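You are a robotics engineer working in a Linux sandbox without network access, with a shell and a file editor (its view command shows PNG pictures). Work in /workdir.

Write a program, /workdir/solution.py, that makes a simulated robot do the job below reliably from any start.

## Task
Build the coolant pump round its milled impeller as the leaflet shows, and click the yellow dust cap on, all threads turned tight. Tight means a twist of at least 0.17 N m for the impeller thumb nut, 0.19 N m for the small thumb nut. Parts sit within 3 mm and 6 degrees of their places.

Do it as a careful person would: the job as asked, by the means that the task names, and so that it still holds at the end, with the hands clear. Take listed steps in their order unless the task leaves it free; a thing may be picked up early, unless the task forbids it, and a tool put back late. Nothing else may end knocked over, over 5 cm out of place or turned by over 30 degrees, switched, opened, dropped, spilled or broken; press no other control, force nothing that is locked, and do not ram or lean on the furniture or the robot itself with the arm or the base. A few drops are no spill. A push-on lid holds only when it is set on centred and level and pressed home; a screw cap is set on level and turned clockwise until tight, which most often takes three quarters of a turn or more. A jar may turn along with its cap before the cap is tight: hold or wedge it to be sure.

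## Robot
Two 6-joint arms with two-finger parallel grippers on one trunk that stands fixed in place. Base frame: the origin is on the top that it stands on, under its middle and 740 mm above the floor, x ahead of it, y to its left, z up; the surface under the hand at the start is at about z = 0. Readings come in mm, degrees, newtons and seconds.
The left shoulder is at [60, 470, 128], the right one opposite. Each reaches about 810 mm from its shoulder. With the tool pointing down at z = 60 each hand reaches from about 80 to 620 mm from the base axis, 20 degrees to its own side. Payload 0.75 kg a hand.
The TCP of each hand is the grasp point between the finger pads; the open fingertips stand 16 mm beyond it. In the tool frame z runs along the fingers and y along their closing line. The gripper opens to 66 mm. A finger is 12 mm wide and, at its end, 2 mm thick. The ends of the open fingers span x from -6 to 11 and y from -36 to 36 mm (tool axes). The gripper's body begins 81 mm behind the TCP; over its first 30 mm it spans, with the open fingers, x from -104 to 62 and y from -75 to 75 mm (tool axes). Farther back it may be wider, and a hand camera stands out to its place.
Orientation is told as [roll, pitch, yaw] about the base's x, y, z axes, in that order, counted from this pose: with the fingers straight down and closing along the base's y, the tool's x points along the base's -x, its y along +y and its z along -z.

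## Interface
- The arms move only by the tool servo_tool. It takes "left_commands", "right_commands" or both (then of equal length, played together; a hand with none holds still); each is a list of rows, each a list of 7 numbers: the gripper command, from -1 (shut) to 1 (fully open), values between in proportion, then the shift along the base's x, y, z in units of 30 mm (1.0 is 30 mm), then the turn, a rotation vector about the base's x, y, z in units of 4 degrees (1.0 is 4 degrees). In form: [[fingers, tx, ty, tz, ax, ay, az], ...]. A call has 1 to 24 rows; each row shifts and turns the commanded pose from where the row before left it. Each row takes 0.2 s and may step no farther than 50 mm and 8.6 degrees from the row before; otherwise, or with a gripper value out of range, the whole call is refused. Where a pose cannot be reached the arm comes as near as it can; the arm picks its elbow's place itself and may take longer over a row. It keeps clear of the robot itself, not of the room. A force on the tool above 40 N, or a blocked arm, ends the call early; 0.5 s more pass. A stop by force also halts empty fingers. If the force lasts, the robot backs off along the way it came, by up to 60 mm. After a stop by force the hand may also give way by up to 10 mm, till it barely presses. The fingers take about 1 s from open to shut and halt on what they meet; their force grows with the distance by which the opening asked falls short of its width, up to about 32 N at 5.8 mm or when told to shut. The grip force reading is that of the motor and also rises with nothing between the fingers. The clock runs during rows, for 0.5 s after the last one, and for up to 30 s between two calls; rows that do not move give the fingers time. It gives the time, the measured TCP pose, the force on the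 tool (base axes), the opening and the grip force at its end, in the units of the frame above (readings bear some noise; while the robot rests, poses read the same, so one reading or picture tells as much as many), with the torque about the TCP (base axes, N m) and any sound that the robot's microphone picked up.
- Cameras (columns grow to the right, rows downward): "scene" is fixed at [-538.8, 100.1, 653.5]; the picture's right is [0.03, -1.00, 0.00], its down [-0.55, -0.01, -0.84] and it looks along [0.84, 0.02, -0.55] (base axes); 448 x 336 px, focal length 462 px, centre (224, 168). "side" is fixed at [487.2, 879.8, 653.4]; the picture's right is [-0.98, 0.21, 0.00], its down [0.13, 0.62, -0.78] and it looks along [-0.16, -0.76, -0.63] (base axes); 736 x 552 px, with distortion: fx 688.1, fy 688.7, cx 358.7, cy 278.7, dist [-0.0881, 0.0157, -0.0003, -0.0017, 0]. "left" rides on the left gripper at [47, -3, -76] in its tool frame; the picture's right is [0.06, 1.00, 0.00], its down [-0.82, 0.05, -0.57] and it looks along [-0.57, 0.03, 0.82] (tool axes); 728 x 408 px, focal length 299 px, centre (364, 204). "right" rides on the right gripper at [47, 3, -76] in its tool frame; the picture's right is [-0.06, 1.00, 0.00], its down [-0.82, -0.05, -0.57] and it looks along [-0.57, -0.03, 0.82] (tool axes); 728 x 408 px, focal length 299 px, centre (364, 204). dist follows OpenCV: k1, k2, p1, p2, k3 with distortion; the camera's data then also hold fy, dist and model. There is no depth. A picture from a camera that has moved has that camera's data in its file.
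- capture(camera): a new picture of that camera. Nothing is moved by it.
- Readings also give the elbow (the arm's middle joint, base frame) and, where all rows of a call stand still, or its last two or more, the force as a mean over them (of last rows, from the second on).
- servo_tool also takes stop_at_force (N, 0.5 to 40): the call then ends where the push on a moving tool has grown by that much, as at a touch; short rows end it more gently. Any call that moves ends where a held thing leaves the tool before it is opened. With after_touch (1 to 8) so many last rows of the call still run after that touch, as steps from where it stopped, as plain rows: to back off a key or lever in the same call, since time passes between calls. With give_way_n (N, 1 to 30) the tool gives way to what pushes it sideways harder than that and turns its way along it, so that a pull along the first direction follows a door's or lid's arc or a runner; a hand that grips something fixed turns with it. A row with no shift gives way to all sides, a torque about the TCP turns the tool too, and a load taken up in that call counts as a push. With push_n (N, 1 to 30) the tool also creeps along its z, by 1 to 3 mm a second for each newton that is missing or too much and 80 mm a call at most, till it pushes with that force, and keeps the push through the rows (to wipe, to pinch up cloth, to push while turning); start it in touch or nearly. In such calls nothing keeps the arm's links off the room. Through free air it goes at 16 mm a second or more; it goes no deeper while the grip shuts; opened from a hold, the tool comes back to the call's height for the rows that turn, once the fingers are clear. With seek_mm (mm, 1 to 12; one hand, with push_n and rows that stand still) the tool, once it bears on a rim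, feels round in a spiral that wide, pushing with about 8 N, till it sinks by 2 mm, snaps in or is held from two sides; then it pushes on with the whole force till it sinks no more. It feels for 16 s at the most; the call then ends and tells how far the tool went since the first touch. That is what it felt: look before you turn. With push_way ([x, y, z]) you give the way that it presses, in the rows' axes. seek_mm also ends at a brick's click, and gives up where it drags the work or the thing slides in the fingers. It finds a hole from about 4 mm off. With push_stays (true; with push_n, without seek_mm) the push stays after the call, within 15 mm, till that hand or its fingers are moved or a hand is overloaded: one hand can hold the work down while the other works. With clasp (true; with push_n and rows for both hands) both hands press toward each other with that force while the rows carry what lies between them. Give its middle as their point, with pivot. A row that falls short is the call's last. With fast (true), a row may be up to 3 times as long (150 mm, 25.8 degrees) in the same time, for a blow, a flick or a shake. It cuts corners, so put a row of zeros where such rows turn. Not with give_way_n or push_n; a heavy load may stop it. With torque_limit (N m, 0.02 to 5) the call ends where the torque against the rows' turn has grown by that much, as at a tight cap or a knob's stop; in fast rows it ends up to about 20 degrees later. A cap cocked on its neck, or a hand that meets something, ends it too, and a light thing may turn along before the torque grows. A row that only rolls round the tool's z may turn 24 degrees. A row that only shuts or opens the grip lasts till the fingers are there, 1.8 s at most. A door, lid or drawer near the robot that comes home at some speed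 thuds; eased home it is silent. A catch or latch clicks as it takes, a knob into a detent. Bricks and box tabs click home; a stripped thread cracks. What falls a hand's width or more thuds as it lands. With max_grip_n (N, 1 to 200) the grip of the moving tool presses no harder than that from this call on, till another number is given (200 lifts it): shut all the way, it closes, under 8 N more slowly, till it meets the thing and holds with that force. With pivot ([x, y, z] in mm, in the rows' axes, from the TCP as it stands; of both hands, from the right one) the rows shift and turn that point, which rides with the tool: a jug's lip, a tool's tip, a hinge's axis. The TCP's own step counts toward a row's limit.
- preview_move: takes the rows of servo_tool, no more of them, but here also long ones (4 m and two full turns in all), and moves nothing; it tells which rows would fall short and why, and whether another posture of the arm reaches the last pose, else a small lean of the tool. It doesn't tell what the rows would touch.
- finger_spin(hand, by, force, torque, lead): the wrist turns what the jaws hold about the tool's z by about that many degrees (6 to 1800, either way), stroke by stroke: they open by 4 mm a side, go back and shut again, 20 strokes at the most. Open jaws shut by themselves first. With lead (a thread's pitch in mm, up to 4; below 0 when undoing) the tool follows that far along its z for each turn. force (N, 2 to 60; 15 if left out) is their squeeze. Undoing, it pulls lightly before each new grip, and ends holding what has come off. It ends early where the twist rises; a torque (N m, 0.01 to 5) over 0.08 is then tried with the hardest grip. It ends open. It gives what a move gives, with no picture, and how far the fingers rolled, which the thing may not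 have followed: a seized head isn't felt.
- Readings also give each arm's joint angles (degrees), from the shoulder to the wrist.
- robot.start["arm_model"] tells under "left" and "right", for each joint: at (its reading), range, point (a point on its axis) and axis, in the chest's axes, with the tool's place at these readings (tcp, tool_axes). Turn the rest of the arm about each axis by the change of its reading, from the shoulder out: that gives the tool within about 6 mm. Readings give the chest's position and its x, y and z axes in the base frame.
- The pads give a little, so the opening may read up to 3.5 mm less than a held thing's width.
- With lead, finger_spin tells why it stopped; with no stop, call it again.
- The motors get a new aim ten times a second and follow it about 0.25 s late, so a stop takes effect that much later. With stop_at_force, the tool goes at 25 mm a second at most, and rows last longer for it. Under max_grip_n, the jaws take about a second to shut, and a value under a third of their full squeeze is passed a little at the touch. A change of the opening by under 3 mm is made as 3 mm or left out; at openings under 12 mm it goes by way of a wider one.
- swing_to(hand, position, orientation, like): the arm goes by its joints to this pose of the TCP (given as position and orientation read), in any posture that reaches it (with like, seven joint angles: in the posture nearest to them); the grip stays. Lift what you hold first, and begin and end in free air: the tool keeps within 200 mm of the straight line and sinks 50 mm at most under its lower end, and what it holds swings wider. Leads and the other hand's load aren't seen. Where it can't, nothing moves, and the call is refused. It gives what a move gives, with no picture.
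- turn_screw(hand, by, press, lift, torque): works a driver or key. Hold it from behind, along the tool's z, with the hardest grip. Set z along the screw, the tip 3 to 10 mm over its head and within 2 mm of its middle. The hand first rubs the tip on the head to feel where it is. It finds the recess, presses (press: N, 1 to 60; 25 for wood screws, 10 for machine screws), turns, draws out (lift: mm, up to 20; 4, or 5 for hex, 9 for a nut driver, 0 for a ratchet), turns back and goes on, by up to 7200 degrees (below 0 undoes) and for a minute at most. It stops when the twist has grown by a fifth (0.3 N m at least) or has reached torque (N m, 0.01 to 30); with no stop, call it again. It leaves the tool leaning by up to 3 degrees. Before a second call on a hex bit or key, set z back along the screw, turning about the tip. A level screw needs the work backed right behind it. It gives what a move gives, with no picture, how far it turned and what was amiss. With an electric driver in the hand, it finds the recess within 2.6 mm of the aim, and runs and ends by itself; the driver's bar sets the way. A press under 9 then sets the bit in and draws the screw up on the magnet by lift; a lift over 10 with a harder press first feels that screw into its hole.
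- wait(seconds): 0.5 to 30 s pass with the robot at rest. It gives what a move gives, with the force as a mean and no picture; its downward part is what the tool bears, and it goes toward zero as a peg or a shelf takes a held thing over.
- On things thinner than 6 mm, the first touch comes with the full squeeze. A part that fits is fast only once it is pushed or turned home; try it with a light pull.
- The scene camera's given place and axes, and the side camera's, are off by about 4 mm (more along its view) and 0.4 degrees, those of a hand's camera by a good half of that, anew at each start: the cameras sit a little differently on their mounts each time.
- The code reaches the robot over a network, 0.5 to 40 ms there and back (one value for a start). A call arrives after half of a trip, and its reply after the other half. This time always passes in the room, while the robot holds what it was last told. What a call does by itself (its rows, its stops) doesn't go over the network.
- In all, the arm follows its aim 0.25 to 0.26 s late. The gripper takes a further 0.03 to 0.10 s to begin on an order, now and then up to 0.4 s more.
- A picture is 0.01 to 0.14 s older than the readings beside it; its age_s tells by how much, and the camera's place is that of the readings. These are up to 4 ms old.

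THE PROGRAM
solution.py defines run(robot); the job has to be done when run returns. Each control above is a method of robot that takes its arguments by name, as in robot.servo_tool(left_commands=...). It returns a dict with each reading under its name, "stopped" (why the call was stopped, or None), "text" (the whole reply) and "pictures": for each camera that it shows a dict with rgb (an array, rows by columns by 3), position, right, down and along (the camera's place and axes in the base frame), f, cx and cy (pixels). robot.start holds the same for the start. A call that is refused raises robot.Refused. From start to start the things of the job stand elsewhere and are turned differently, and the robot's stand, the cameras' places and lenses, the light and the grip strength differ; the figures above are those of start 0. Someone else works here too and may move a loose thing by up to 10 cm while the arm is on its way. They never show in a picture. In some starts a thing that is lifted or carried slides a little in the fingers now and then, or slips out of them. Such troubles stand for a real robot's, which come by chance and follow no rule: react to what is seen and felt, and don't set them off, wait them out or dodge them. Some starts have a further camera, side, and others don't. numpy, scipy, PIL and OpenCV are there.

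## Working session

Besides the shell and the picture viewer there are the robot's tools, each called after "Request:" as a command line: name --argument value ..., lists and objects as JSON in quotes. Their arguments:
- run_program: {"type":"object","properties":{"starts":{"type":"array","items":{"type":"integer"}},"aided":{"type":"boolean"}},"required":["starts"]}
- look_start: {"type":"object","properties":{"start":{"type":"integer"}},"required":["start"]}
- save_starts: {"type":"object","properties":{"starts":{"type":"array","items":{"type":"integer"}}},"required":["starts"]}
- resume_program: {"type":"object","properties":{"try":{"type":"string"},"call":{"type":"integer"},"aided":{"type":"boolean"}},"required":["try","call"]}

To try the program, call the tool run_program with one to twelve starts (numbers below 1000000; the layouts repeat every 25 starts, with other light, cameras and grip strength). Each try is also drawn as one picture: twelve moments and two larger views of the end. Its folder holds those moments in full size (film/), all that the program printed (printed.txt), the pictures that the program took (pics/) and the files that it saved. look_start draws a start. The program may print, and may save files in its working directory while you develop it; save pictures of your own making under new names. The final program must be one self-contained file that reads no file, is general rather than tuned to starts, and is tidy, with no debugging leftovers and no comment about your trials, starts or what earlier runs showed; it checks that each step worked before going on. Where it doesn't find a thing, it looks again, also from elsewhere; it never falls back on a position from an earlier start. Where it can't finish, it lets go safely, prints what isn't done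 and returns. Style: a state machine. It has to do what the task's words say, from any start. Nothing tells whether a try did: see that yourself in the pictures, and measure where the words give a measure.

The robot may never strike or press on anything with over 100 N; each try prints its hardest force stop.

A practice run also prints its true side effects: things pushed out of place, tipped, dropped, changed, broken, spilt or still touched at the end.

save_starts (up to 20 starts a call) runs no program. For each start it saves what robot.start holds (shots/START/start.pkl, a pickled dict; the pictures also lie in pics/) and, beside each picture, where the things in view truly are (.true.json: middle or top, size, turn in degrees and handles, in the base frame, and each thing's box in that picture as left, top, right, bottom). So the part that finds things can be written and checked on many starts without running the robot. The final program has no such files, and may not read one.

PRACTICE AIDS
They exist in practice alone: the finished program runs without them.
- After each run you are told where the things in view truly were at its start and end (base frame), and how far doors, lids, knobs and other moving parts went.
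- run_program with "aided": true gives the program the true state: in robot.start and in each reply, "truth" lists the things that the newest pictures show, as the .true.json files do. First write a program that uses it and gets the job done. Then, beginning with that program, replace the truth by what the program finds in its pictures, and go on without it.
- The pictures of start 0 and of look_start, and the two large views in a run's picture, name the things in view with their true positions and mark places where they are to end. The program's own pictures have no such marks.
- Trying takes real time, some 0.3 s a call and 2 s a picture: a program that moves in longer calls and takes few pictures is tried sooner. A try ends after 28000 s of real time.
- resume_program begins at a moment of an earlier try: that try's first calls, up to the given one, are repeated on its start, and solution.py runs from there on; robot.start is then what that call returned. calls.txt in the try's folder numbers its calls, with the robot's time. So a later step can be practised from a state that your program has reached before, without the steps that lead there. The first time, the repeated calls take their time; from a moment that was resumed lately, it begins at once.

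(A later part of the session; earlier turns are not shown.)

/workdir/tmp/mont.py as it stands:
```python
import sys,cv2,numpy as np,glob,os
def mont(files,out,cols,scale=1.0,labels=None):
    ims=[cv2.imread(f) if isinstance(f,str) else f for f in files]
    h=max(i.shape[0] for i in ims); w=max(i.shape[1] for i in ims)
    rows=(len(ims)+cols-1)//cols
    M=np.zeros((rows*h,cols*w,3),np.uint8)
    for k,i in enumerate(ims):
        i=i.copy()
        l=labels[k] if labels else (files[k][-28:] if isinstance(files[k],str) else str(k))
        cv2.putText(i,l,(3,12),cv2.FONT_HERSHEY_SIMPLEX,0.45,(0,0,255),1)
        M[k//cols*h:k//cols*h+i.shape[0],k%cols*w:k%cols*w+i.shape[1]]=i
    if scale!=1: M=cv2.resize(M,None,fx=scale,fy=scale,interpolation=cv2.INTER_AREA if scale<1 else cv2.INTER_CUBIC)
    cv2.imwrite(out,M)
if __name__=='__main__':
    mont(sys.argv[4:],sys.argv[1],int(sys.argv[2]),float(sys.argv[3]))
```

```bash
cd /workdir && cat src/c_parts.py src/d_vision.py
```

```text
# --------------------------------------------------------------------- parts

MOUNTS = {"left": pose([47, -3, -76], rot([-28.08, -26.44, 83.63])),      # the hand cameras in the tool frame
          "right": pose([47, 3, -76], rot([-26.86, -28.51, 90.21]))}
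TIP = np.array([3.7, 0.0, 15.5])        # the middle between the fingertips in the tool frame


def finger_points(points, width, side):
    return (np.array(points, float) + [0, width / 2, 0]) * [1, side, 1]


def fingers_shape(width):
    shape = Shape()
    for side in (-1, 1):
        shape.line(*finger_points([(8.5, 2.2, 16), (17.86, 21.7, -30)], width, side), 14)
        shape.line(*finger_points([(8.5, -0.04, 15.6), (-1, -0.14, 15.45)], width, side), 8)
        shape.line(*finger_points([(-1.2, -0.09, 15), (-21.38, 5.57, -40)], width, side), 14)
    return shape


def finger_outlines(width):
    blade = [(8.5, 2.2, 16), (8.6, 0, 15.6), (-1.2, -0.1, 15.4), (-32.4, 8.7, -70), (-32.4, 90, -70), (21.9, 30.2, -50)]
    knee = [(25.5, 14, -40), (25.5, 90, -40), (-32.4, 200, -70), (-32.4, 14, -70)]
    return [finger_points(points, width, side) for points in (blade, knee) for side in (-1, 1)]


AXIS = (0, 0)
STUDS, STUD_CIRCLE, STUD_TOP = (90, 210, 330), 53.0, 101.0
HOLES, HOLE_CIRCLE = (150, 270), 52.0
PLATE, SHAFT_TOP = 39.0, 98.7
POCKETS, POCKET_FLOOR = (-25.0, 25.0), 4.0      # where the pins stand in their holder


def rectangle(x, y, z):
    return [(x, y, z), (-x, y, z), (-x, -y, z), (x, -y, z)]


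def pedestal_shape():
    shape = Shape()
    shape.outline(rectangle(62, 64, PLATE), 14)
    shape.outline(rectangle(62, 64, 25), 6, 0.3)
    shape.outline(rectangle(79.5, 66.8, 6), 6, 0.3)
    shape.box(AXIS, 0, 62, 64, 25, PLATE)
    shape.box(AXIS, 0, 79.5, 66.8, 0, 6)
    for angle in HOLES:
        shape.circle(polar(HOLE_CIRCLE, angle), 4.2, PLATE, 10)
    for angle in STUDS:
        shape.wall(polar(STUD_CIRCLE, angle), 2.76, PLATE, STUD_TOP - 1, 8)
        shape.circle(polar(STUD_CIRCLE, angle), 2.0, STUD_TOP - 0.2, 6, 0.7)
    shape.wall(AXIS, 5.9, PLATE, 57, 3)
    shape.circle(AXIS, 5.9, PLATE, 10, 0.5)
    shape.circle(AXIS, 5.9, 57, 10, 0.5)
    shape.wall(AXIS, 5.55, 57, 83, 3, 0.3)
    shape.wall(AXIS, 3.93, 83, SHAFT_TOP - 1, 3)
    shape.circle(AXIS, 3.0, SHAFT_TOP, 8)
    return shape


def ring_shape(radius, bore, foot, top, rim=None):
    shape = Shape()
    shape.circle(AXIS, rim or radius, top - 0.4, 28)
    shape.circle(AXIS, bore, top, 16)
    shape.circle(AXIS, radius, foot + 0.4, 28, 0.5)
    shape.wall(AXIS, radius, foot, top - 0.4, 2, bore=bore)
    return shape


def pin_shape():
    shape = Shape()
    shape.wall(AXIS, 3.95, 1, 39, 10)
    shape.circle(AXIS, 2.85, 40, 10)
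    shape.circle(AXIS, 3.95, 1, 12, 0.7)
    return shape


def holder_shape():
    shape = Shape()
    shape.outline(rectangle(45, 18, 20), 10)
    shape.outline(rectangle(45, 18, 0), 6, 0.4)
    shape.box(AXIS, 0, 45, 18, 0, 20)
    for x in POCKETS:
        shape.circle((x, 0), 4.8, 20, 10, 0.3)
    return shape


def impeller_shape():
    shape = Shape()
    shape.circle(AXIS, 28, 2, 36, 0.7)
    shape.circle(AXIS, 10.5, 31, 24)
    shape.outline([polar(5.95, angle, 31) for angle in range(0, 360, 60)], 4)
    shape.wall(AXIS, 28, 0, 2, 0)
    shape.wall(AXIS, 22, 2, 11, 0)
    shape.wall(AXIS, 10.5, 22, 31, 2, 0.5, bore=5)
    shape.wall(AXIS, 10.5, 11, 22, 0)
    return shape


def impeller_nut_shape():
    shape = Shape()
    shape.circle(AXIS, 10.9, 0, 24)
    for radius, foot, top, count in ((10.9, 0, 11.6, 3), (8, 11.6, 17.2, 0), (3, 17.2, 20.4, 0)):
        shape.wall(AXIS, radius, foot, top, count)
        shape.circle(AXIS, radius, top, int(2 * radius) + 4, 0.6)
    return shape


def eared_shape(ears, bore, top):
    """A disc with rounded ears, each given by its angle, reach, half width and hole."""
    shape, radius = Shape(), 38.0
    for (angle, reach, half, hole), (later, _, later_half, _) in zip(ears, ears[1:] + ears[:1]):
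        arc = (angle + np.degrees(np.arcsin(half / radius)),
               angle + (later - angle) % 360 - np.degrees(np.arcsin(later_half / radius)))
        for z, count, weight in ((top, 8, 1.0), (0, 6, 0.4)):
            shape.circle(polar(reach, angle), half, z, count, weight, (angle - 90, angle + 90))
            shape.circle(AXIS, radius, z, 2 + int((arc[1] - arc[0]) / 12), weight, arc)
            for side in (polar(half, angle + 90), polar(half, angle - 90)):
                shape.line(polar(37, angle, z) + side, polar(reach, angle, z) + side, count // 2, weight)
        shape.circle(polar(reach, angle), hole, top, 8)
        shape.wall(polar(reach, angle), half, 0, top, int(top // 12), 0.5, bore=hole)
        shape.box(polar((reach - hole + 35) / 2, angle), angle, (reach - hole - 35) / 2, half, 0, top)
    shape.wall(AXIS, radius, 0, top, int(top // 12), 0.5, bore=bore)
    return shape


def casing_shape():
    ears = [(angle, STUD_CIRCLE, 9.5, 3.5) for angle in STUDS] + [(angle, HOLE_CIRCLE, 9.0, 4.55) for angle in HOLES]
    shape = eared_shape(sorted(ears), 30, 40)
    shape.circle(AXIS, 30, 40, 30)
    shape.circle(AXIS, 30, 0, 20, 0.4)
    return shape


def cover_shape():
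    shape = eared_shape([(angle, STUD_CIRCLE, 9.5, 3.5) for angle in STUDS], 12.75, 8)
    shape.wall(AXIS, 17.5, 8, 37.5, 4, 0.5, bore=12.75)
    shape.circle(AXIS, 17.5, 8, 16, 0.3)
    shape.circle(AXIS, 16.9, 38, 20, 0.5)
    shape.circle(AXIS, 12.75, 38, 20)
    return shape


def cap_shape():
    shape = Shape()
    shape.circle(AXIS, 20.4, 12, 36)
    shape.circle(AXIS, 20.4, 0, 36, 0.6)
    shape.wall(AXIS, 20.4, 0, 12, 2)
    return shape


class Kind:
    """A kind of part: its looks, its size and where the fingertips take it."""

    def __init__(self, name, shape, colours, radius, height, period, width, grip_z, squeeze):
        self.name, self.shape, self.colours, self.radius, self.height = name, shape, colours, radius, height
        self.period = period        # the turn after which it looks the same; 0 for a round part
        self.width, self.grip_z, self.squeeze = width, grip_z, squeeze


SEAL = Kind("shaft seal", ring_shape(13.9, 6.1, 0, 9), {"black"}, 14, 9, 0, 28, 2.5, 12)
SPACER = Kind("bronze spacer", ring_shape(10.2, 6.0, 0, 9), {"yellow", "white"}, 10.5, 9, 0, 21, 2.5, 200)
PIN = Kind("dowel pin", pin_shape(), {"white"}, 4, 40, 0, 8, 26, 200)
IMPELLER = Kind("impeller", impeller_shape(), {"white"}, 28, 31, 60, 21, 23, 200)
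IMPELLER_NUT = Kind("impeller thumb nut", impeller_nut_shape(), {"black"}, 11, 21, 0, 22, 3.5, 200)
CASING = Kind("casing", casing_shape(), {"blue"}, 64, 40, 360, 8, 22, 200)
COVER = Kind("inlet cover", cover_shape(), {"white"}, 62.5, 38, 120, 35, 22, 200)
NUT = Kind("small thumb nut", ring_shape(12.2, 3.15, 5.2, 16, 11.9), {"yellow", "white"}, 12.5, 16, 0, 25, 7.5, 200)
CAP = Kind("dust cap", cap_shape(), {"yellow"}, 20.5, 13, 0, 41, 4, 12)
HOLDER = Kind("dowel holder", holder_shape(), {"white"}, 48, 44, 180, 36, 8, 200)
PEDESTAL = Kind("pedestal", pedestal_shape(), {"green"}, 100, STUD_TOP, 360, 0, 0, 0)


# -------------------------------------------------------------------- vision

class Picture:
    """One camera picture, with the means to fit shapes to it. Poses here are in the camera's frame."""

    BINS = 8

    def __init__(self, data):
        self.rgb = np.ascontiguousarray(data["rgb"][:, :, :3], np.uint8)
        self.height, self.width = self.rgb.shape[:2]
        self.focal = np.array([data["f"], data.get("fy", data["f"])])
        self.centre = np.array([data["cx"], data["cy"]]) - 0.5
        if data.get("dist") is not None:
            K = np.diag([*self.focal, 1.0])
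            K[:2, 2] = self.centre
            self.rgb = cv2.undistort(self.rgb, K, np.array(data["dist"], float))
        axes = np.array([data["right"], data["down"], data["along"]], float).T
        self.told = pose(data["position"], Rotation.from_matrix(axes).as_matrix())
        self.camera = self.told
        self.free = np.ones((self.height, self.width), np.uint8)
        lab = cv2.cvtColor(self.rgb.astype(np.float32) / 255, cv2.COLOR_RGB2Lab)
        self.lab = lab
        self.tone = np.dstack([cv2.GaussianBlur(lab[:, :, 0], (0, 0), 0.5),
                               1.5 * cv2.GaussianBlur(lab[:, :, 1:], (0, 0), 0.8)])
        self._edge_maps = None

    def project(self, points):
        return points[..., :2] / np.maximum(points[..., 2:], 1.0) * self.focal + self.centre

    def ray(self, pixel):
        return np.r_[(np.asarray(pixel, float) - self.centre) / self.focal, 1.0]

    def on_plane(self, pixel, z):
        """Where the ray of a pixel meets the level plane at height z."""
        ray = self.camera[:3, :3] @ self.ray(pixel)
        return self.camera[:3, 3] + ray * (z - self.camera[2, 3]) / min(ray[2], -1e-3)

    def shows(self, pixels, border=2):
        u, v = np.round(pixels).astype(int).T
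        inside = (u >= border) & (v >= border) & (u < self.width - border) & (v < self.height - border)
        return inside & (self.free[np.clip(v, 0, self.height - 1), np.clip(u, 0, self.width - 1)] > 0)

    @staticmethod
    def sample(image, pixels):
        pixels = np.asarray(pixels, np.float32)
        return cv2.remap(image, pixels[..., 0], pixels[..., 1], cv2.INTER_LINEAR, borderMode=cv2.BORDER_REPLICATE)

    def visible_edges(self, shape, T, screens=(), clip=True):
        """Edge points of a shape that nothing hides: their numbers, places, pixels, normals and weights."""
        eye = inverse(T)[:3, 3]
        points, tangents, weights = shape.edges(eye)
        seen = carry(T, points)
        pixels = self.project(seen)
        keep = (weights > 0) & (seen[:, 2] > 15) & ~shape.hides(points, eye)
        if clip:
            keep &= self.shows(pixels)
        for other, U in screens:
            back = inverse(U)
            keep &= ~other.hides(carry(back, seen), back[:3, 3], margin=1.0)
        along = self.project(seen + 0.1 * tangents @ T[:3, :3].T) - pixels
        along /= np.maximum(norm(along, axis=1, keepdims=True), 1e-9)
        normals = np.c_[-along[:, 1], along[:, 0]]
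        return np.flatnonzero(keep), points[keep], pixels[keep], normals[keep], weights[keep]

    def find_edges(self, pixels, normals, reach):
        """Along each normal, the offset, strength and brightness step of the likeliest edge."""
        steps = np.arange(-np.ceil(reach) - 1, np.ceil(reach) + 1.01, 0.5)
        line = pixels[:, None] + normals[:, None] * steps[None, :, None]
        side = np.c_[normals[:, 1], -normals[:, 0]][:, None]
        profile = sum(self.sample(self.tone, line + k * side) for k in (-0.8, 0, 0.8)) / 3
        change = profile[:, 2:] - profile[:, :-2]
        slope = norm(change, axis=2)
        before, middle, after = slope[:, :-2], slope[:, 1:-1], slope[:, 2:]
        worth = middle * ((middle >= before) & (middle >= after)) * np.exp(-0.5 * (steps[2:-2] / reach) ** 2)
        rows, best = np.arange(len(pixels)), worth.argmax(1)
        before, middle, after = before[rows, best], middle[rows, best], after[rows, best]
        offset = steps[2:-2][best] + 0.25 * np.clip((after - before) / np.maximum(2 * middle - before - after, 1e-6), -1, 1)
        strength = np.where(worth[rows, best] > 0, middle, 0)
        return offset, strength, change[rows, best + 1, 0] / np.maximum(middle, 1e-6)

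    def fit(self, shape, T, spread, reaches=(4, 2.5, 1.5, 1.5), screens=(), prior=None):
        """Moves a shape from T till its edges lie on the picture's.

        spread is how far it may lie from prior: three shifts and three turns in its own axes.
        """
        prior = T if prior is None else prior
        stiffness = np.diag(1 / np.r_[spread, 0.25] ** 2)
        glow, result = 0.0, Fit(T, 0.0, 0, stiffness[:6, :6])
        for reach in reaches:
            _, points, pixels, normals, weights = self.visible_edges(shape, T, screens)
            if len(points) < 8:
                return Fit(T, 0.0, 0, stiffness[:6, :6])
            offset, strength, brighter = self.find_edges(pixels, normals, reach)
            found = pixels + normals * offset[:, None]
            trust = weights * strength ** 2 / (strength ** 2 + 3.0 ** 2)
            for scale in (reach / 2, reach / 3, reach / 4):
                seen = carry(T, points)
                now = self.project(seen)
                miss = ((found - now) * normals).sum(1) + glow * brighter
                pull = np.c_[normals * self.focal, -((now - self.centre) * normals).sum(1)] / seen[:, 2:] @ T[:3, :3]
                J = np.c_[pull, np.cross(points, pull) * np.pi / 180, -brighter]
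                w = trust / (1 + (miss / scale) ** 2) ** 2 / 0.5 ** 2
                H = J.T @ (J * w[:, None]) + stiffness
                step = np.linalg.solve(H, J.T @ (w * miss) - stiffness @ np.r_[step_between(prior, T), glow])
                T, glow = nudge(T, step), glow + step[6]
            hit = trust * np.exp(-0.5 * (miss / 0.7) ** 2)
            result = Fit(T, hit.sum() / weights.sum(), weights.sum(), np.linalg.inv(np.linalg.inv(H)[:6, :6]))
        return result

    def edge_maps(self):
        """For each direction, how much of an edge runs that way at or near each pixel."""
        if self._edge_maps is None:
            gx, gy = (cv2.Sobel(self.tone, cv2.CV_32F, *d, scale=1 / 8) for d in ((1, 0), (0, 1)))
            xx, xy, yy = (gx * gx).sum(2), (gx * gy).sum(2), (gy * gy).sum(2)
            maps = []
            for a in np.arange(self.BINS) * np.pi / self.BINS:
                c, s = np.float32(np.cos(a)), np.float32(np.sin(a))
                across = np.maximum(c * c * xx + 2 * c * s * xy + s * s * yy, 0)
                clean = np.maximum(across - 3 * (xx + yy - across), 0)
                maps.append(cv2.GaussianBlur(clean / (clean + 3.0 ** 2), (0, 0), 1.0))
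            maps = np.array(maps)
            self._edge_maps = np.where(self.free > 0, maps, np.float32(0.15))
        return self._edge_maps

    def slide(self, shape, T, reach, screens=()):
        """Slides a shape in its own x-y plane, by up to reach pixels, to where most edges agree."""
        _, points, pixels, normals, weights = self.visible_edges(shape, T, screens, clip=False)
        if len(points) < 8:
            return 0.0, T
        maps = self.edge_maps()
        bins = np.round(np.arctan2(normals[:, 1], normals[:, 0]) / np.pi * self.BINS).astype(int) % self.BINS
        reach = int(reach)
        total = np.full((2 * reach + 1, 2 * reach + 1), 0.15 * weights.sum(), np.float32)
        for (u, v), k, weight in zip(np.round(pixels).astype(int) - reach, bins, weights):
            u0, v0, u1, v1 = max(u, 0), max(v, 0), min(u + 2 * reach + 1, self.width), min(v + 2 * reach + 1, self.height)
            if u1 > u0 and v1 > v0:
                total[v0 - v:v1 - v, u0 - u:u1 - u] += weight * (maps[k, v0:v1, u0:u1] - 0.15)
        dv, du = np.unravel_index(total.argmax(), total.shape)
        inside = self.shows(pixels, 0)
        middle = carry(T, points[inside].mean(0) if inside.any() else points.mean(0))
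        ray = self.ray(self.project(middle) + (du - reach, dv - reach))
        facing = ray @ T[:3, 2]
        if facing * (middle @ T[:3, 2]) <= 1e-3:
            return 0.0, T
        return float(total.max() / weights.sum()), shifted(T, ray * (middle @ T[:3, 2]) / facing - middle)

    def search(self, shape, T, spread, reach, turns=(0,), screens=(), tries=3):
        """The best fit of a shape that lies up to reach pixels from T, turned by one of turns."""
        starts = sorted((self.slide(shape, T @ pose(axes=rot_z(turn)), reach, screens) for turn in turns),
                        key=lambda start: -start[0])
        return max((self.fit(shape, U, spread, screens=screens) for _, U in starts[:tries]), key=lambda f: f.worth)


class Fit:
    """A fitted pose, the share and the number of edge points that bear it out, and its sureness."""

    def __init__(self, T, share, count, information):
        self.T, self.share, self.count, self.information = T, share, count, information
        self.worth = share * count / (count + 15)
```

```bash
cd /workdir && cat src/e_arm.py dev/x_fric.py dev/lib.py dev/build.sh
```

```text
# ---------------------------------------------------------------------- arms

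def spin(axis, angles):
    """Turns about the y (1) or z (2) axis, for an array of angles."""
    i, j = (axis + 1) % 3, (axis + 2) % 3
    a = np.radians(angles)
    R = np.zeros(a.shape + (3, 3))
    R[..., axis, axis] = 1
    R[..., i, i] = R[..., j, j] = np.cos(a)
    R[..., j, i] = np.sin(a)
    R[..., i, j] = -np.sin(a)
    return R


class Linkage:
    """An arm's ideal geometry. Its angles are waist, shoulder, elbow, roll, pitch and twist."""

    def __init__(self, model, chest):
        points = np.array(model["point"], float)
        self.shoulder = points[1] + chest
        upper = points[3] - points[1]
        self.upper = rot([0, -model["at"][1], 0]) @ [np.hypot(*upper[:2]) * np.sign(model["at"][1] + 11.2), 0, upper[2]]
        self.fore, self.hand = norm(points[5] - points[3]), norm(model["tcp"] - points[5])

    def joints(self, angles):
        """The elbow, the wrist and the tool's pose, for one set of angles or many."""
        a = np.moveaxis(np.asarray(angles, float), -1, 0)
        waist = spin(2, a[0])
        forearm = waist @ spin(1, a[1] + a[2])
        elbow = self.shoulder + waist @ spin(1, a[1]) @ self.upper
        wrist = elbow + self.fore * forearm[..., 2]
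        T = np.zeros(a[0].shape + (4, 4))
        T[..., :3, :3] = forearm @ spin(2, a[3]) @ spin(1, a[4]) @ spin(2, a[5])
        T[..., :3, 3], T[..., 3, 3] = wrist + self.hand * T[..., :3, 2], 1
        return elbow, wrist, T

    def forward(self, angles):
        return self.joints(angles)[2]

    def solve(self, T):
        """The angles for one pose or many; out of reach, the arm is stretched toward it."""
        x, y, z = np.moveaxis(T[..., :3, 3] - self.hand * T[..., :3, 2] - self.shoulder, -1, 0)
        span, upper, crook = np.sqrt(x * x + y * y + z * z), norm(self.upper), bearing(self.upper[::-2])
        bend = np.arccos(np.clip((span ** 2 - upper ** 2 - self.fore ** 2) / (2 * upper * self.fore), -1, 1))
        lean = np.arctan2(np.hypot(x, y), z) - np.arctan2(self.fore * np.sin(bend), upper + self.fore * np.cos(bend))
        waist, shoulder, elbow = np.degrees(np.arctan2(y, x)), np.degrees(lean) - crook, np.degrees(bend) + crook
        R = np.swapaxes(spin(2, waist) @ spin(1, shoulder + elbow), -1, -2) @ T[..., :3, :3]
        wrist = np.degrees([np.arctan2(R[..., 1, 2], R[..., 0, 2]), np.arccos(np.clip(R[..., 2, 2], -1, 1)),
                            np.arctan2(R[..., 2, 1], -R[..., 2, 0])])
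        return np.stack([waist, shoulder, elbow, *wrist], -1)


class Calibration:
    """A Kalman filter that learns, from pictures of the pedestal, where it stands and how the arms err.

    For each arm: six offsets of the joints, six of its foot, and six for the coarseness of the present
    readings. Then the pedestal's x, y and turn.
    """

    COARSE = 0.045
    SPREAD = [1.0, 0.5, 0.5, 2.0, 2.0, 4.0] + [1.2, 1.2, 1.0, 0.2, 0.2, 0.2] + [COARSE] * 6
    DRIFT = [0.01] * 6 + [0.03] * 3 + [0.005] * 3 + [0] * 6

    def __init__(self):
        self.state = np.zeros(39)
        self.doubt = np.diag(np.r_[self.SPREAD, self.SPREAD, 50, 50, 20] ** 2)

    def errors(self, arm, state=None):
        part = (self.state if state is None else state)[18 * arm.number:]
        foot = pose(arm.linkage.shoulder)
        return part[:6] + part[12:18], nudge(foot, part[6:12]) @ inverse(foot)

    def pedestal(self, state=None):
        x, y, turn = (self.state if state is None else state)[36:]
        return pose([x, y, 0], rot_z(turn))

    def forget(self, numbers, values, spreads):
        self.state[numbers] = values
        self.doubt[numbers, :] = self.doubt[:, numbers] = 0
        self.doubt[numbers, numbers] = np.square(spreads)

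    def pedestal_anew(self, T):
        self.forget([36, 37, 38], [T[0, 3], T[1, 3], bearing(T[:3, 0])], [50, 50, 20])

    def joints_moved(self, arm, moved):
        self.forget(18 * arm.number + 12 + np.flatnonzero(moved), 0, self.COARSE)

    def learn(self, arm, fit, gate):
        """Takes in a fit of the pedestal, unless it is too unlikely. Tells whether it did."""
        def miss(state):
            offsets, foot = self.errors(arm, state)
            camera = foot @ arm.linkage.forward(arm.angles + offsets) @ arm.mount
            return step_between(fit.T, inverse(camera) @ self.pedestal(state))

        noise = 2 * np.linalg.inv(fit.information) + np.diag([0.12, 0.12, 0.2, 0.06, 0.06, 0.04]) ** 2
        doubt = self.doubt + np.diag(np.r_[self.DRIFT, self.DRIFT, 0.05, 0.05, 0.03] ** 2)
        state, J = self.state, np.zeros((6, 39))
        for _ in range(3):
            now = miss(state)
            for i in np.r_[18 * arm.number + np.arange(18), 36:39]:
                J[:, i] = (miss(state + 0.01 * (np.arange(39) == i)) - now) / 0.01
            news, weight = J @ (state - self.state) - now, np.linalg.inv(J @ doubt @ J.T + noise)
            gain = doubt @ J.T @ weight
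            state = self.state + gain @ news
        arm.surprise = news @ weight @ news
        if arm.surprise > gate:
            return False
        self.state, self.doubt = state, doubt - gain @ J @ doubt
        self.doubt = (self.doubt + self.doubt.T) / 2
        return True


class Arm:
    """One arm. Poses are true ones, as far as the calibration knows; angles are those of the motors.

    A joint with friction rests short of its aim. lead is how far each aim lies ahead of its joint,
    play how far it must before the joint moves.
    """

    FINE = np.array([0.05, 0.12, 0.06, 0.07, 0.07, 0.15])
    OPEN = 66.0

    def __init__(self, robot, hand, calibration):
        self.robot, self.hand, self.calibration = robot, hand, calibration
        self.number = list(MOUNTS).index(hand)
        self.linkage = Linkage(robot.start["arm_model"][hand], np.array(robot.start["chest position"], float))
        self.play = np.array([0.18, 1.0, 0.5, 0.25, 0.3, 0.25])
        self.lead, self.angles, self.opening = np.zeros(6), np.zeros(6), self.OPEN
        self.take_readings(robot.start)
        self.mount = MOUNTS[hand]

    def take_readings(self, reply):
        axes = Rotation.from_euler("xyz", reply[self.hand + "_orientation"], degrees=True).as_matrix() @ DOWN
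        before, self.angles = self.angles, self.linkage.solve(pose(reply[self.hand + "_position"], axes))
        self.calibration.joints_moved(self, np.abs(self.angles - before) > self.FINE)
        self.width, self.force = reply[self.hand + "_width"], np.array(reply[self.hand + "_ft_force"], float)
        self.reply = reply
        return self.angles - before

    def pose_at(self, angles):
        offsets, foot = self.calibration.errors(self)
        return foot @ self.linkage.forward(angles + offsets)

    def angles_for(self, T):
        offsets, foot = self.calibration.errors(self)
        return self.linkage.solve(inverse(foot) @ T) - offsets

    @property
    def pose(self):
        return self.pose_at(self.angles)

    def look(self):
        return self.mounted(Picture(self.robot.capture(camera=self.hand)["pictures"][self.hand]))

    def mounted(self, picture):
        """Gives a picture of this hand's camera its place, and masks the fingers."""
        picture.camera = self.pose @ self.mount
        covered = np.zeros_like(picture.free)
        for outline in finger_outlines(self.width):
            cv2.fillPoly(covered, [np.round(picture.project(carry(inverse(self.mount), outline))).astype(np.int32)], 1)
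        picture.free = 1 - cv2.dilate(covered, np.ones((7, 7), np.uint8))
        return picture

    def find_mount(self, picture):
        """Finds from the fingers' outlines how the camera sits on the hand."""
        fit = picture.fit(fingers_shape(self.width), inverse(MOUNTS[self.hand]), (2, 2, 2, 0.25, 0.25, 0.25),
                          reaches=(20, 10, 5, 2.5, 1.5))
        if fit.share > 0.7:
            self.mount = inverse(fit.T)
        return fit.share > 0.7

    def aim(self, aims, **options):
        """Sends a row for each set of aims. Tells whether all of them ran."""
        aims = np.array(aims, float)
        for first in range(0, len(aims), 24):
            batch = np.vstack([self.angles + self.lead, aims[first:first + 24]])
            poses = self.linkage.forward(batch)
            rows = [[self.opening / 33 - 1, *((B[:3, 3] - A[:3, 3]) / 30), *(rotvec(B[:3, :3] @ A[:3, :3].T) / 4)]
                    for A, B in zip(poses, poses[1:])]
            reply = self.robot.servo_tool(**{self.hand + "_commands": np.array(rows).tolist()}, **options)
            self.take_readings(reply)
            self.lead = batch[-1] - self.angles
            if reply["stopped"]:
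                self.lead = np.zeros(6)
                return False
        return True
import pickle
def run(robot):
    np.set_printoptions(suppress=True,precision=2,linewidth=200)
    cal=Calibration(); log=[]
    for hand,spots in(('left',[(276,120,200),(240,14,170),(250,400,90),(540,250,70)]),('right',[(200,-150,110),(60,-300,100)])):
        arm=Arm(robot,hand,cal); home=arm.angles.copy()
        def go(t,step=3):
            a=arm.angles+arm.lead; n=int(np.ceil(np.abs((t-a)*[1,1.2,1,.6,.6,.5]).max()/step)); arm.aim(np.linspace(a,t,n+1)[1:])
        for s in spots:
            T=pose(s,rot_z(bearing(np.array(s)-arm.linkage.shoulder))@DOWN)
            up=arm.linkage.solve(shifted(T,[0,0,60])); go(up); c=arm.linkage.solve(T); go(c)
            cur=c.copy(); D=np.array([.2,1.15,.6,.3,.35,.3]); rec=[]
            def step(d,n=1,rest=0):
                nonlocal cur
                arm.aim([cur+d*(k+1)/n for k in range(n)]+[cur+d]*rest); cur=cur+d; rec.append((cur.copy(),arm.angles.copy(),arm.force.copy(),arm.reply['time'],arm.reply['stopped']))
            sg=np.array([1,1,-1,1,1,1])
            step(sg*(D+.6),3); step(0*D); step(0*D,1,8)
            for k in range(14): step(-sg*D/4)
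            for k in range(14): step(sg*D/4)
            for k in range(2):
                step(-sg*(2*D+.5),2); step(0*D); step(sg*(2*D+.5),2); step(0*D)
            for k in range(6): step(sg*.06)
            log.append((hand,s,rec)); go(up)
        go(home)
    pickle.dump(log,open('log.pkl','wb'))
import sys,glob,pickle,json,time
sys.path.insert(0,'/workdir/tmp')
for _f in sorted(glob.glob('/workdir/src/*.py')): exec(compile(open(_f).read(),_f,'exec'))
np.set_printoptions(suppress=True,precision=2,linewidth=190)
from mont import mont
def overlay(pic,items,s=2,box=None,gam=1.):
    im=cv2.resize(pic.rgb[:,:,::-1],None,fx=s,fy=s,interpolation=cv2.INTER_CUBIC)
    if gam!=1: im=cv2.convertScaleAbs((im/255.)**gam*255)
    for it in items:
        sh,T=it[:2]; scr=it[2] if len(it)>2 else ()
        _,P,uv,n,w=pic.visible_edges(sh,T,scr)
        if not len(uv): continue
        off,st,br=pic.find_edges(uv,n,1.5)
        for p,o,t in zip(uv,off,st):
            cv2.circle(im,tuple(int(x) for x in np.round(((p+.5)*s-.5)*16)),int(16*max(1,s/3)),(0,255,0) if abs(o)<.8 and t>3 else (0,0,255),-1,cv2.LINE_AA,4)
    if box: im=im[int(box[1]*s):int(box[3]*s),int(box[0]*s):int(box[2]*s)]
    return im
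def read_pose(r,h): return pose(r[h+'_position'],Rotation.from_euler('xyz',r[h+'_orientation'],degrees=True).as_matrix()@DOWN)
def shape_fit(make,par,free,views,rounds=6,reach=(3,2,1.5,1.5,1.5,1.5),spread=(30,30,30,8,8,8),sig=2.,verbose=True):
    """views: list of [pic,T,extra]; joint GN over shape params and poses"""
    par=dict(par); p0=dict(par)
    for it in range(rounds):
        A=np.eye(len(free))/sig**2; bb=np.array([(p0[k]-par[k])/sig**2 for k in free]); sc=[]
        for v in views:
            pic=v[0]; ex=v[2:] ; sh=make(par,*ex)
            f=pic.fit(sh,v[1],spread,reaches=(reach[min(it,len(reach)-1)],)); v[1]=T=f.T; sc.append(f.share)
            idx,P,uv,n,w=pic.visible_edges(sh,T); r=reach[min(it,len(reach)-1)]
            if len(idx)<8: continue
            off,st,br=pic.find_edges(uv,n,r); eye=inverse(T)[:3,3]
            Js=[]
            for k in free:
                P2=make({**par,k:par[k]+.01},*ex).edges(eye)[0][idx]; Js.append(((pic.project(carry(T,P2))-uv)*n).sum(1)/.01)
            Jp=[((pic.project(carry(nudge(T,np.eye(6)[i]*.01),P))-uv)*n).sum(1)/.01 for i in range(6)]+[-br]
            Js=np.array(Js).T; Jp=np.array(Jp).T
            W=w*st**2/(st**2+9)/(1+(off/(r/2.5))**2)**2/.25
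            Hp=Jp.T@(Jp*W[:,None])+np.diag(1/np.r_[spread,.25]**2); C=Js.T@(Jp*W[:,None]); Hi=np.linalg.inv(Hp)
            A+=Js.T@(Js*W[:,None])-C@Hi@C.T; bb+=Js.T@(W*off)-C@Hi@(Jp.T@(W*off))
        d=np.linalg.solve(A,bb)
        for k,x in zip(free,d): par[k]+=x
    if verbose:
        sd=np.sqrt(np.diag(np.linalg.inv(A)))
        print('share',np.round(sc,2)); print(', '.join(f'{k}={par[k]:.2f}±{s:.2f}' for k,s in zip(free,sd)))
    return par
#!/bin/bash
# build.sh [extra files]: concatenates the sources (and an experiment) into solution.py
cd /workdir; cat src/*.py "$@" > solution.py; python3 -c "import ast;ast.parse(open('solution.py').read())"
```

Request:
run_program --starts '[0,4,14]'

```text
start 0: the program ran to its end; ended at 271 s after 293 calls; force stops 0; side effects: none; picture: runs/007_start0/film.png
truly, at the start (base frame, mm): shaft seal middle [609.0, 191.0, 5.0], turned 0.0 degrees; bronze spacer middle [145.0, 35.0, 5.0], turned -26.0 degrees; milled impeller middle [306.0, 442.0, 16.0], turned -29.0 degrees; dowel pin middle [172.0, -135.0, 24.0], turned -101.0 degrees; dowel pin middle [162.0, -184.0, 24.0], turned -101.0 degrees; pump casing middle [511.0, 108.0, 20.0], turned -141.0 degrees; inlet cover middle [289.0, -71.0, 19.0], turned -121.0 degrees; impeller thumb nut middle [406.0, 254.0, 11.0], turned -31.0 degrees; dust cap middle [64.0, -91.0, 7.0], turned 64.0 degrees; small thumb nut middle [72.0, 71.0, 8.0], turned 156.0 degrees; small thumb nut middle [150.0, 179.0, 8.0], turned -86.0 degrees; small thumb nut middle [51.0, 225.0, 8.0], turned 68.0 degrees; pump pedestal middle [276.0, 120.0, 51.0], turned -135.0 degrees; leaflet middle [548.0, -122.0, 133.0], turned -135.0 degrees; dowel holder middle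 [167.0, -160.0, 10.0], turned -101.0 degrees
truly, at the end (base frame, mm): shaft seal middle [609.0, 191.0, 5.0], turned 0.0 degrees; bronze spacer middle [145.0, 35.0, 5.0], turned -26.0 degrees; milled impeller middle [306.0, 442.0, 16.0], turned -29.0 degrees; dowel pin middle [172.0, -135.0, 24.0], turned -101.0 degrees; dowel pin middle [162.0, -184.0, 24.0], turned -101.0 degrees; pump casing middle [511.0, 108.0, 20.0], turned -141.0 degrees; inlet cover middle [289.0, -71.0, 19.0], turned -121.0 degrees; impeller thumb nut middle [406.0, 254.0, 11.0], turned -31.0 degrees; dust cap middle [64.0, -91.0, 7.0], turned 64.0 degrees; small thumb nut middle [72.0, 71.0, 8.0], turned 156.0 degrees; small thumb nut middle [150.0, 179.0, 8.0], turned -86.0 degrees; small thumb nut middle [51.0, 225.0, 8.0], turned 68.0 degrees; pump pedestal middle [276.0, 120.0, 51.0], turned -135.0 degrees; leaflet middle [548.0, -122.0, 133.0], turned -135.0 degrees; dowel holder middle [167.0, -160.0, 10.0], turned -101.0 degrees

start 4: the program ran to its end; ended at 265 s after 293 calls; force stops 0; side effects: none; picture: runs/007_start4/film.png
truly, at the start (base frame, mm): shaft seal middle [69.0, 53.0, 5.0], turned -55.0 degrees; bronze spacer middle [287.0, 258.0, 5.0], turned -63.0 degrees; milled impeller middle [587.0, 138.0, 16.0], turned 118.0 degrees; dowel pin middle [62.0, -79.0, 24.0], turned -140.0 degrees; dowel pin middle [24.0, -111.0, 24.0], turned -140.0 degrees; pump casing middle [447.0, 217.0, 20.0], turned -64.0 degrees; inlet cover middle [210.0, -137.0, 19.0], turned 117.0 degrees; impeller thumb nut middle [177.0, 265.0, 11.0], turned 73.0 degrees; dust cap middle [75.0, -182.0, 7.0], turned -60.0 degrees; small thumb nut middle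 [252.0, 189.0, 8.0], turned -114.0 degrees; small thumb nut middle [273.0, -273.0, 8.0], turned 121.0 degrees; small thumb nut middle [122.0, 2.0, 8.0], turned 66.0 degrees; pump pedestal middle [276.0, 49.0, 51.0], turned -135.0 degrees; leaflet middle [572.0, -205.0, 133.0], turned -136.0 degrees; dowel holder middle [43.0, -95.0, 10.0], turned -140.0 degrees
truly, at the end (base frame, mm): shaft seal middle [69.0, 53.0, 5.0], turned -55.0 degrees; bronze spacer middle [287.0, 258.0, 5.0], turned -63.0 degrees; milled impeller middle [587.0, 138.0, 16.0], turned 118.0 degrees; dowel pin middle [62.0, -79.0, 24.0], turned -140.0 degrees; dowel pin middle [24.0, -111.0, 24.0], turned -140.0 degrees; pump casing middle [447.0, 217.0, 20.0], turned -64.0 degrees; inlet cover middle [210.0, -137.0, 19.0], turned 117.0 degrees; impeller thumb nut middle [177.0, 265.0, 11.0], turned 73.0 degrees; dust cap middle [75.0, -182.0, 7.0], turned -60.0 degrees; small thumb nut middle [252.0, 189.0, 8.0], turned -114.0 degrees; small thumb nut middle [273.0, -273.0, 8.0], turned 121.0 degrees; small thumb nut middle [122.0, 2.0, 8.0], turned 66.0 degrees; pump pedestal middle [276.0, 49.0, 51.0], turned -135.0 degrees; leaflet middle [572.0, -205.0, 133.0], turned -136.0 degrees; dowel holder middle [43.0, -95.0, 10.0], turned -140.0 degrees

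start 14: the program ran to its end; ended at 267 s after 292 calls; force stops 0; side effects: none; picture: runs/007_start14/film.png
truly, at the start (base frame, mm): shaft seal middle [84.0, 21.0, 5.0], turned 111.0 degrees; bronze spacer middle [107.0, 183.0, 5.0], turned 159.0 degrees; milled impeller middle [330.0, 192.0, 16.0], turned 78.0 degrees; dowel pin middle [7.0, -196.0, 24.0], turned -100.0 degrees; dowel pin middle [-2.0, -245.0, 24.0], turned -100.0 degrees; pump casing middle [436.0, 81.0, 20.0], turned -7.0 degrees; inlet cover middle [181.0, -279.0, 19.0], turned 166.0 degrees; impeller thumb nut middle [332.0, -151.0, 11.0], turned -36.0 degrees; dust cap middle [59.0, -332.0, 7.0], turned 148.0 degrees; small thumb nut middle [236.0, 247.0, 8.0], turned 94.0 degrees; small thumb nut middle [-89.0, -153.0, 8.0], turned -49.0 degrees; small thumb nut middle [-106.0, -360.0, 8.0], turned 151.0 degrees; pump pedestal middle [205.0, -21.0, 51.0], turned -135.0 degrees; leaflet middle [573.0, -198.0, 133.0], turned -135.0 degrees; dowel holder middle [2.0, -220.0, 10.0], turned -100.0 degrees
truly, at the end (base frame, mm): shaft seal middle [84.0, 21.0, 5.0], turned 111.0 degrees; bronze spacer middle [107.0, 183.0, 5.0], turned 159.0 degrees; milled impeller middle [330.0, 192.0, 16.0], turned 78.0 degrees; dowel pin middle [7.0, -196.0, 24.0], turned -100.0 degrees; dowel pin middle [-2.0, -245.0, 24.0], turned -100.0 degrees; pump casing middle [436.0, 81.0, 20.0], turned -7.0 degrees; inlet cover middle [181.0, -279.0, 19.0], turned 166.0 degrees; impeller thumb nut middle [332.0, -151.0, 11.0], turned -36.0 degrees; dust cap middle [59.0, -332.0, 7.0], turned 148.0 degrees; small thumb nut middle [236.0, 247.0, 8.0], turned 94.0 degrees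; small thumb nut middle [-89.0, -153.0, 8.0], turned -49.0 degrees; small thumb nut middle [-106.0, -360.0, 8.0], turned 151.0 degrees; pump pedestal middle [205.0, -21.0, 51.0], turned -135.0 degrees; leaflet middle [573.0, -198.0, 133.0], turned -135.0 degrees; dowel holder middle [2.0, -220.0, 10.0], turned -100.0 degrees
```

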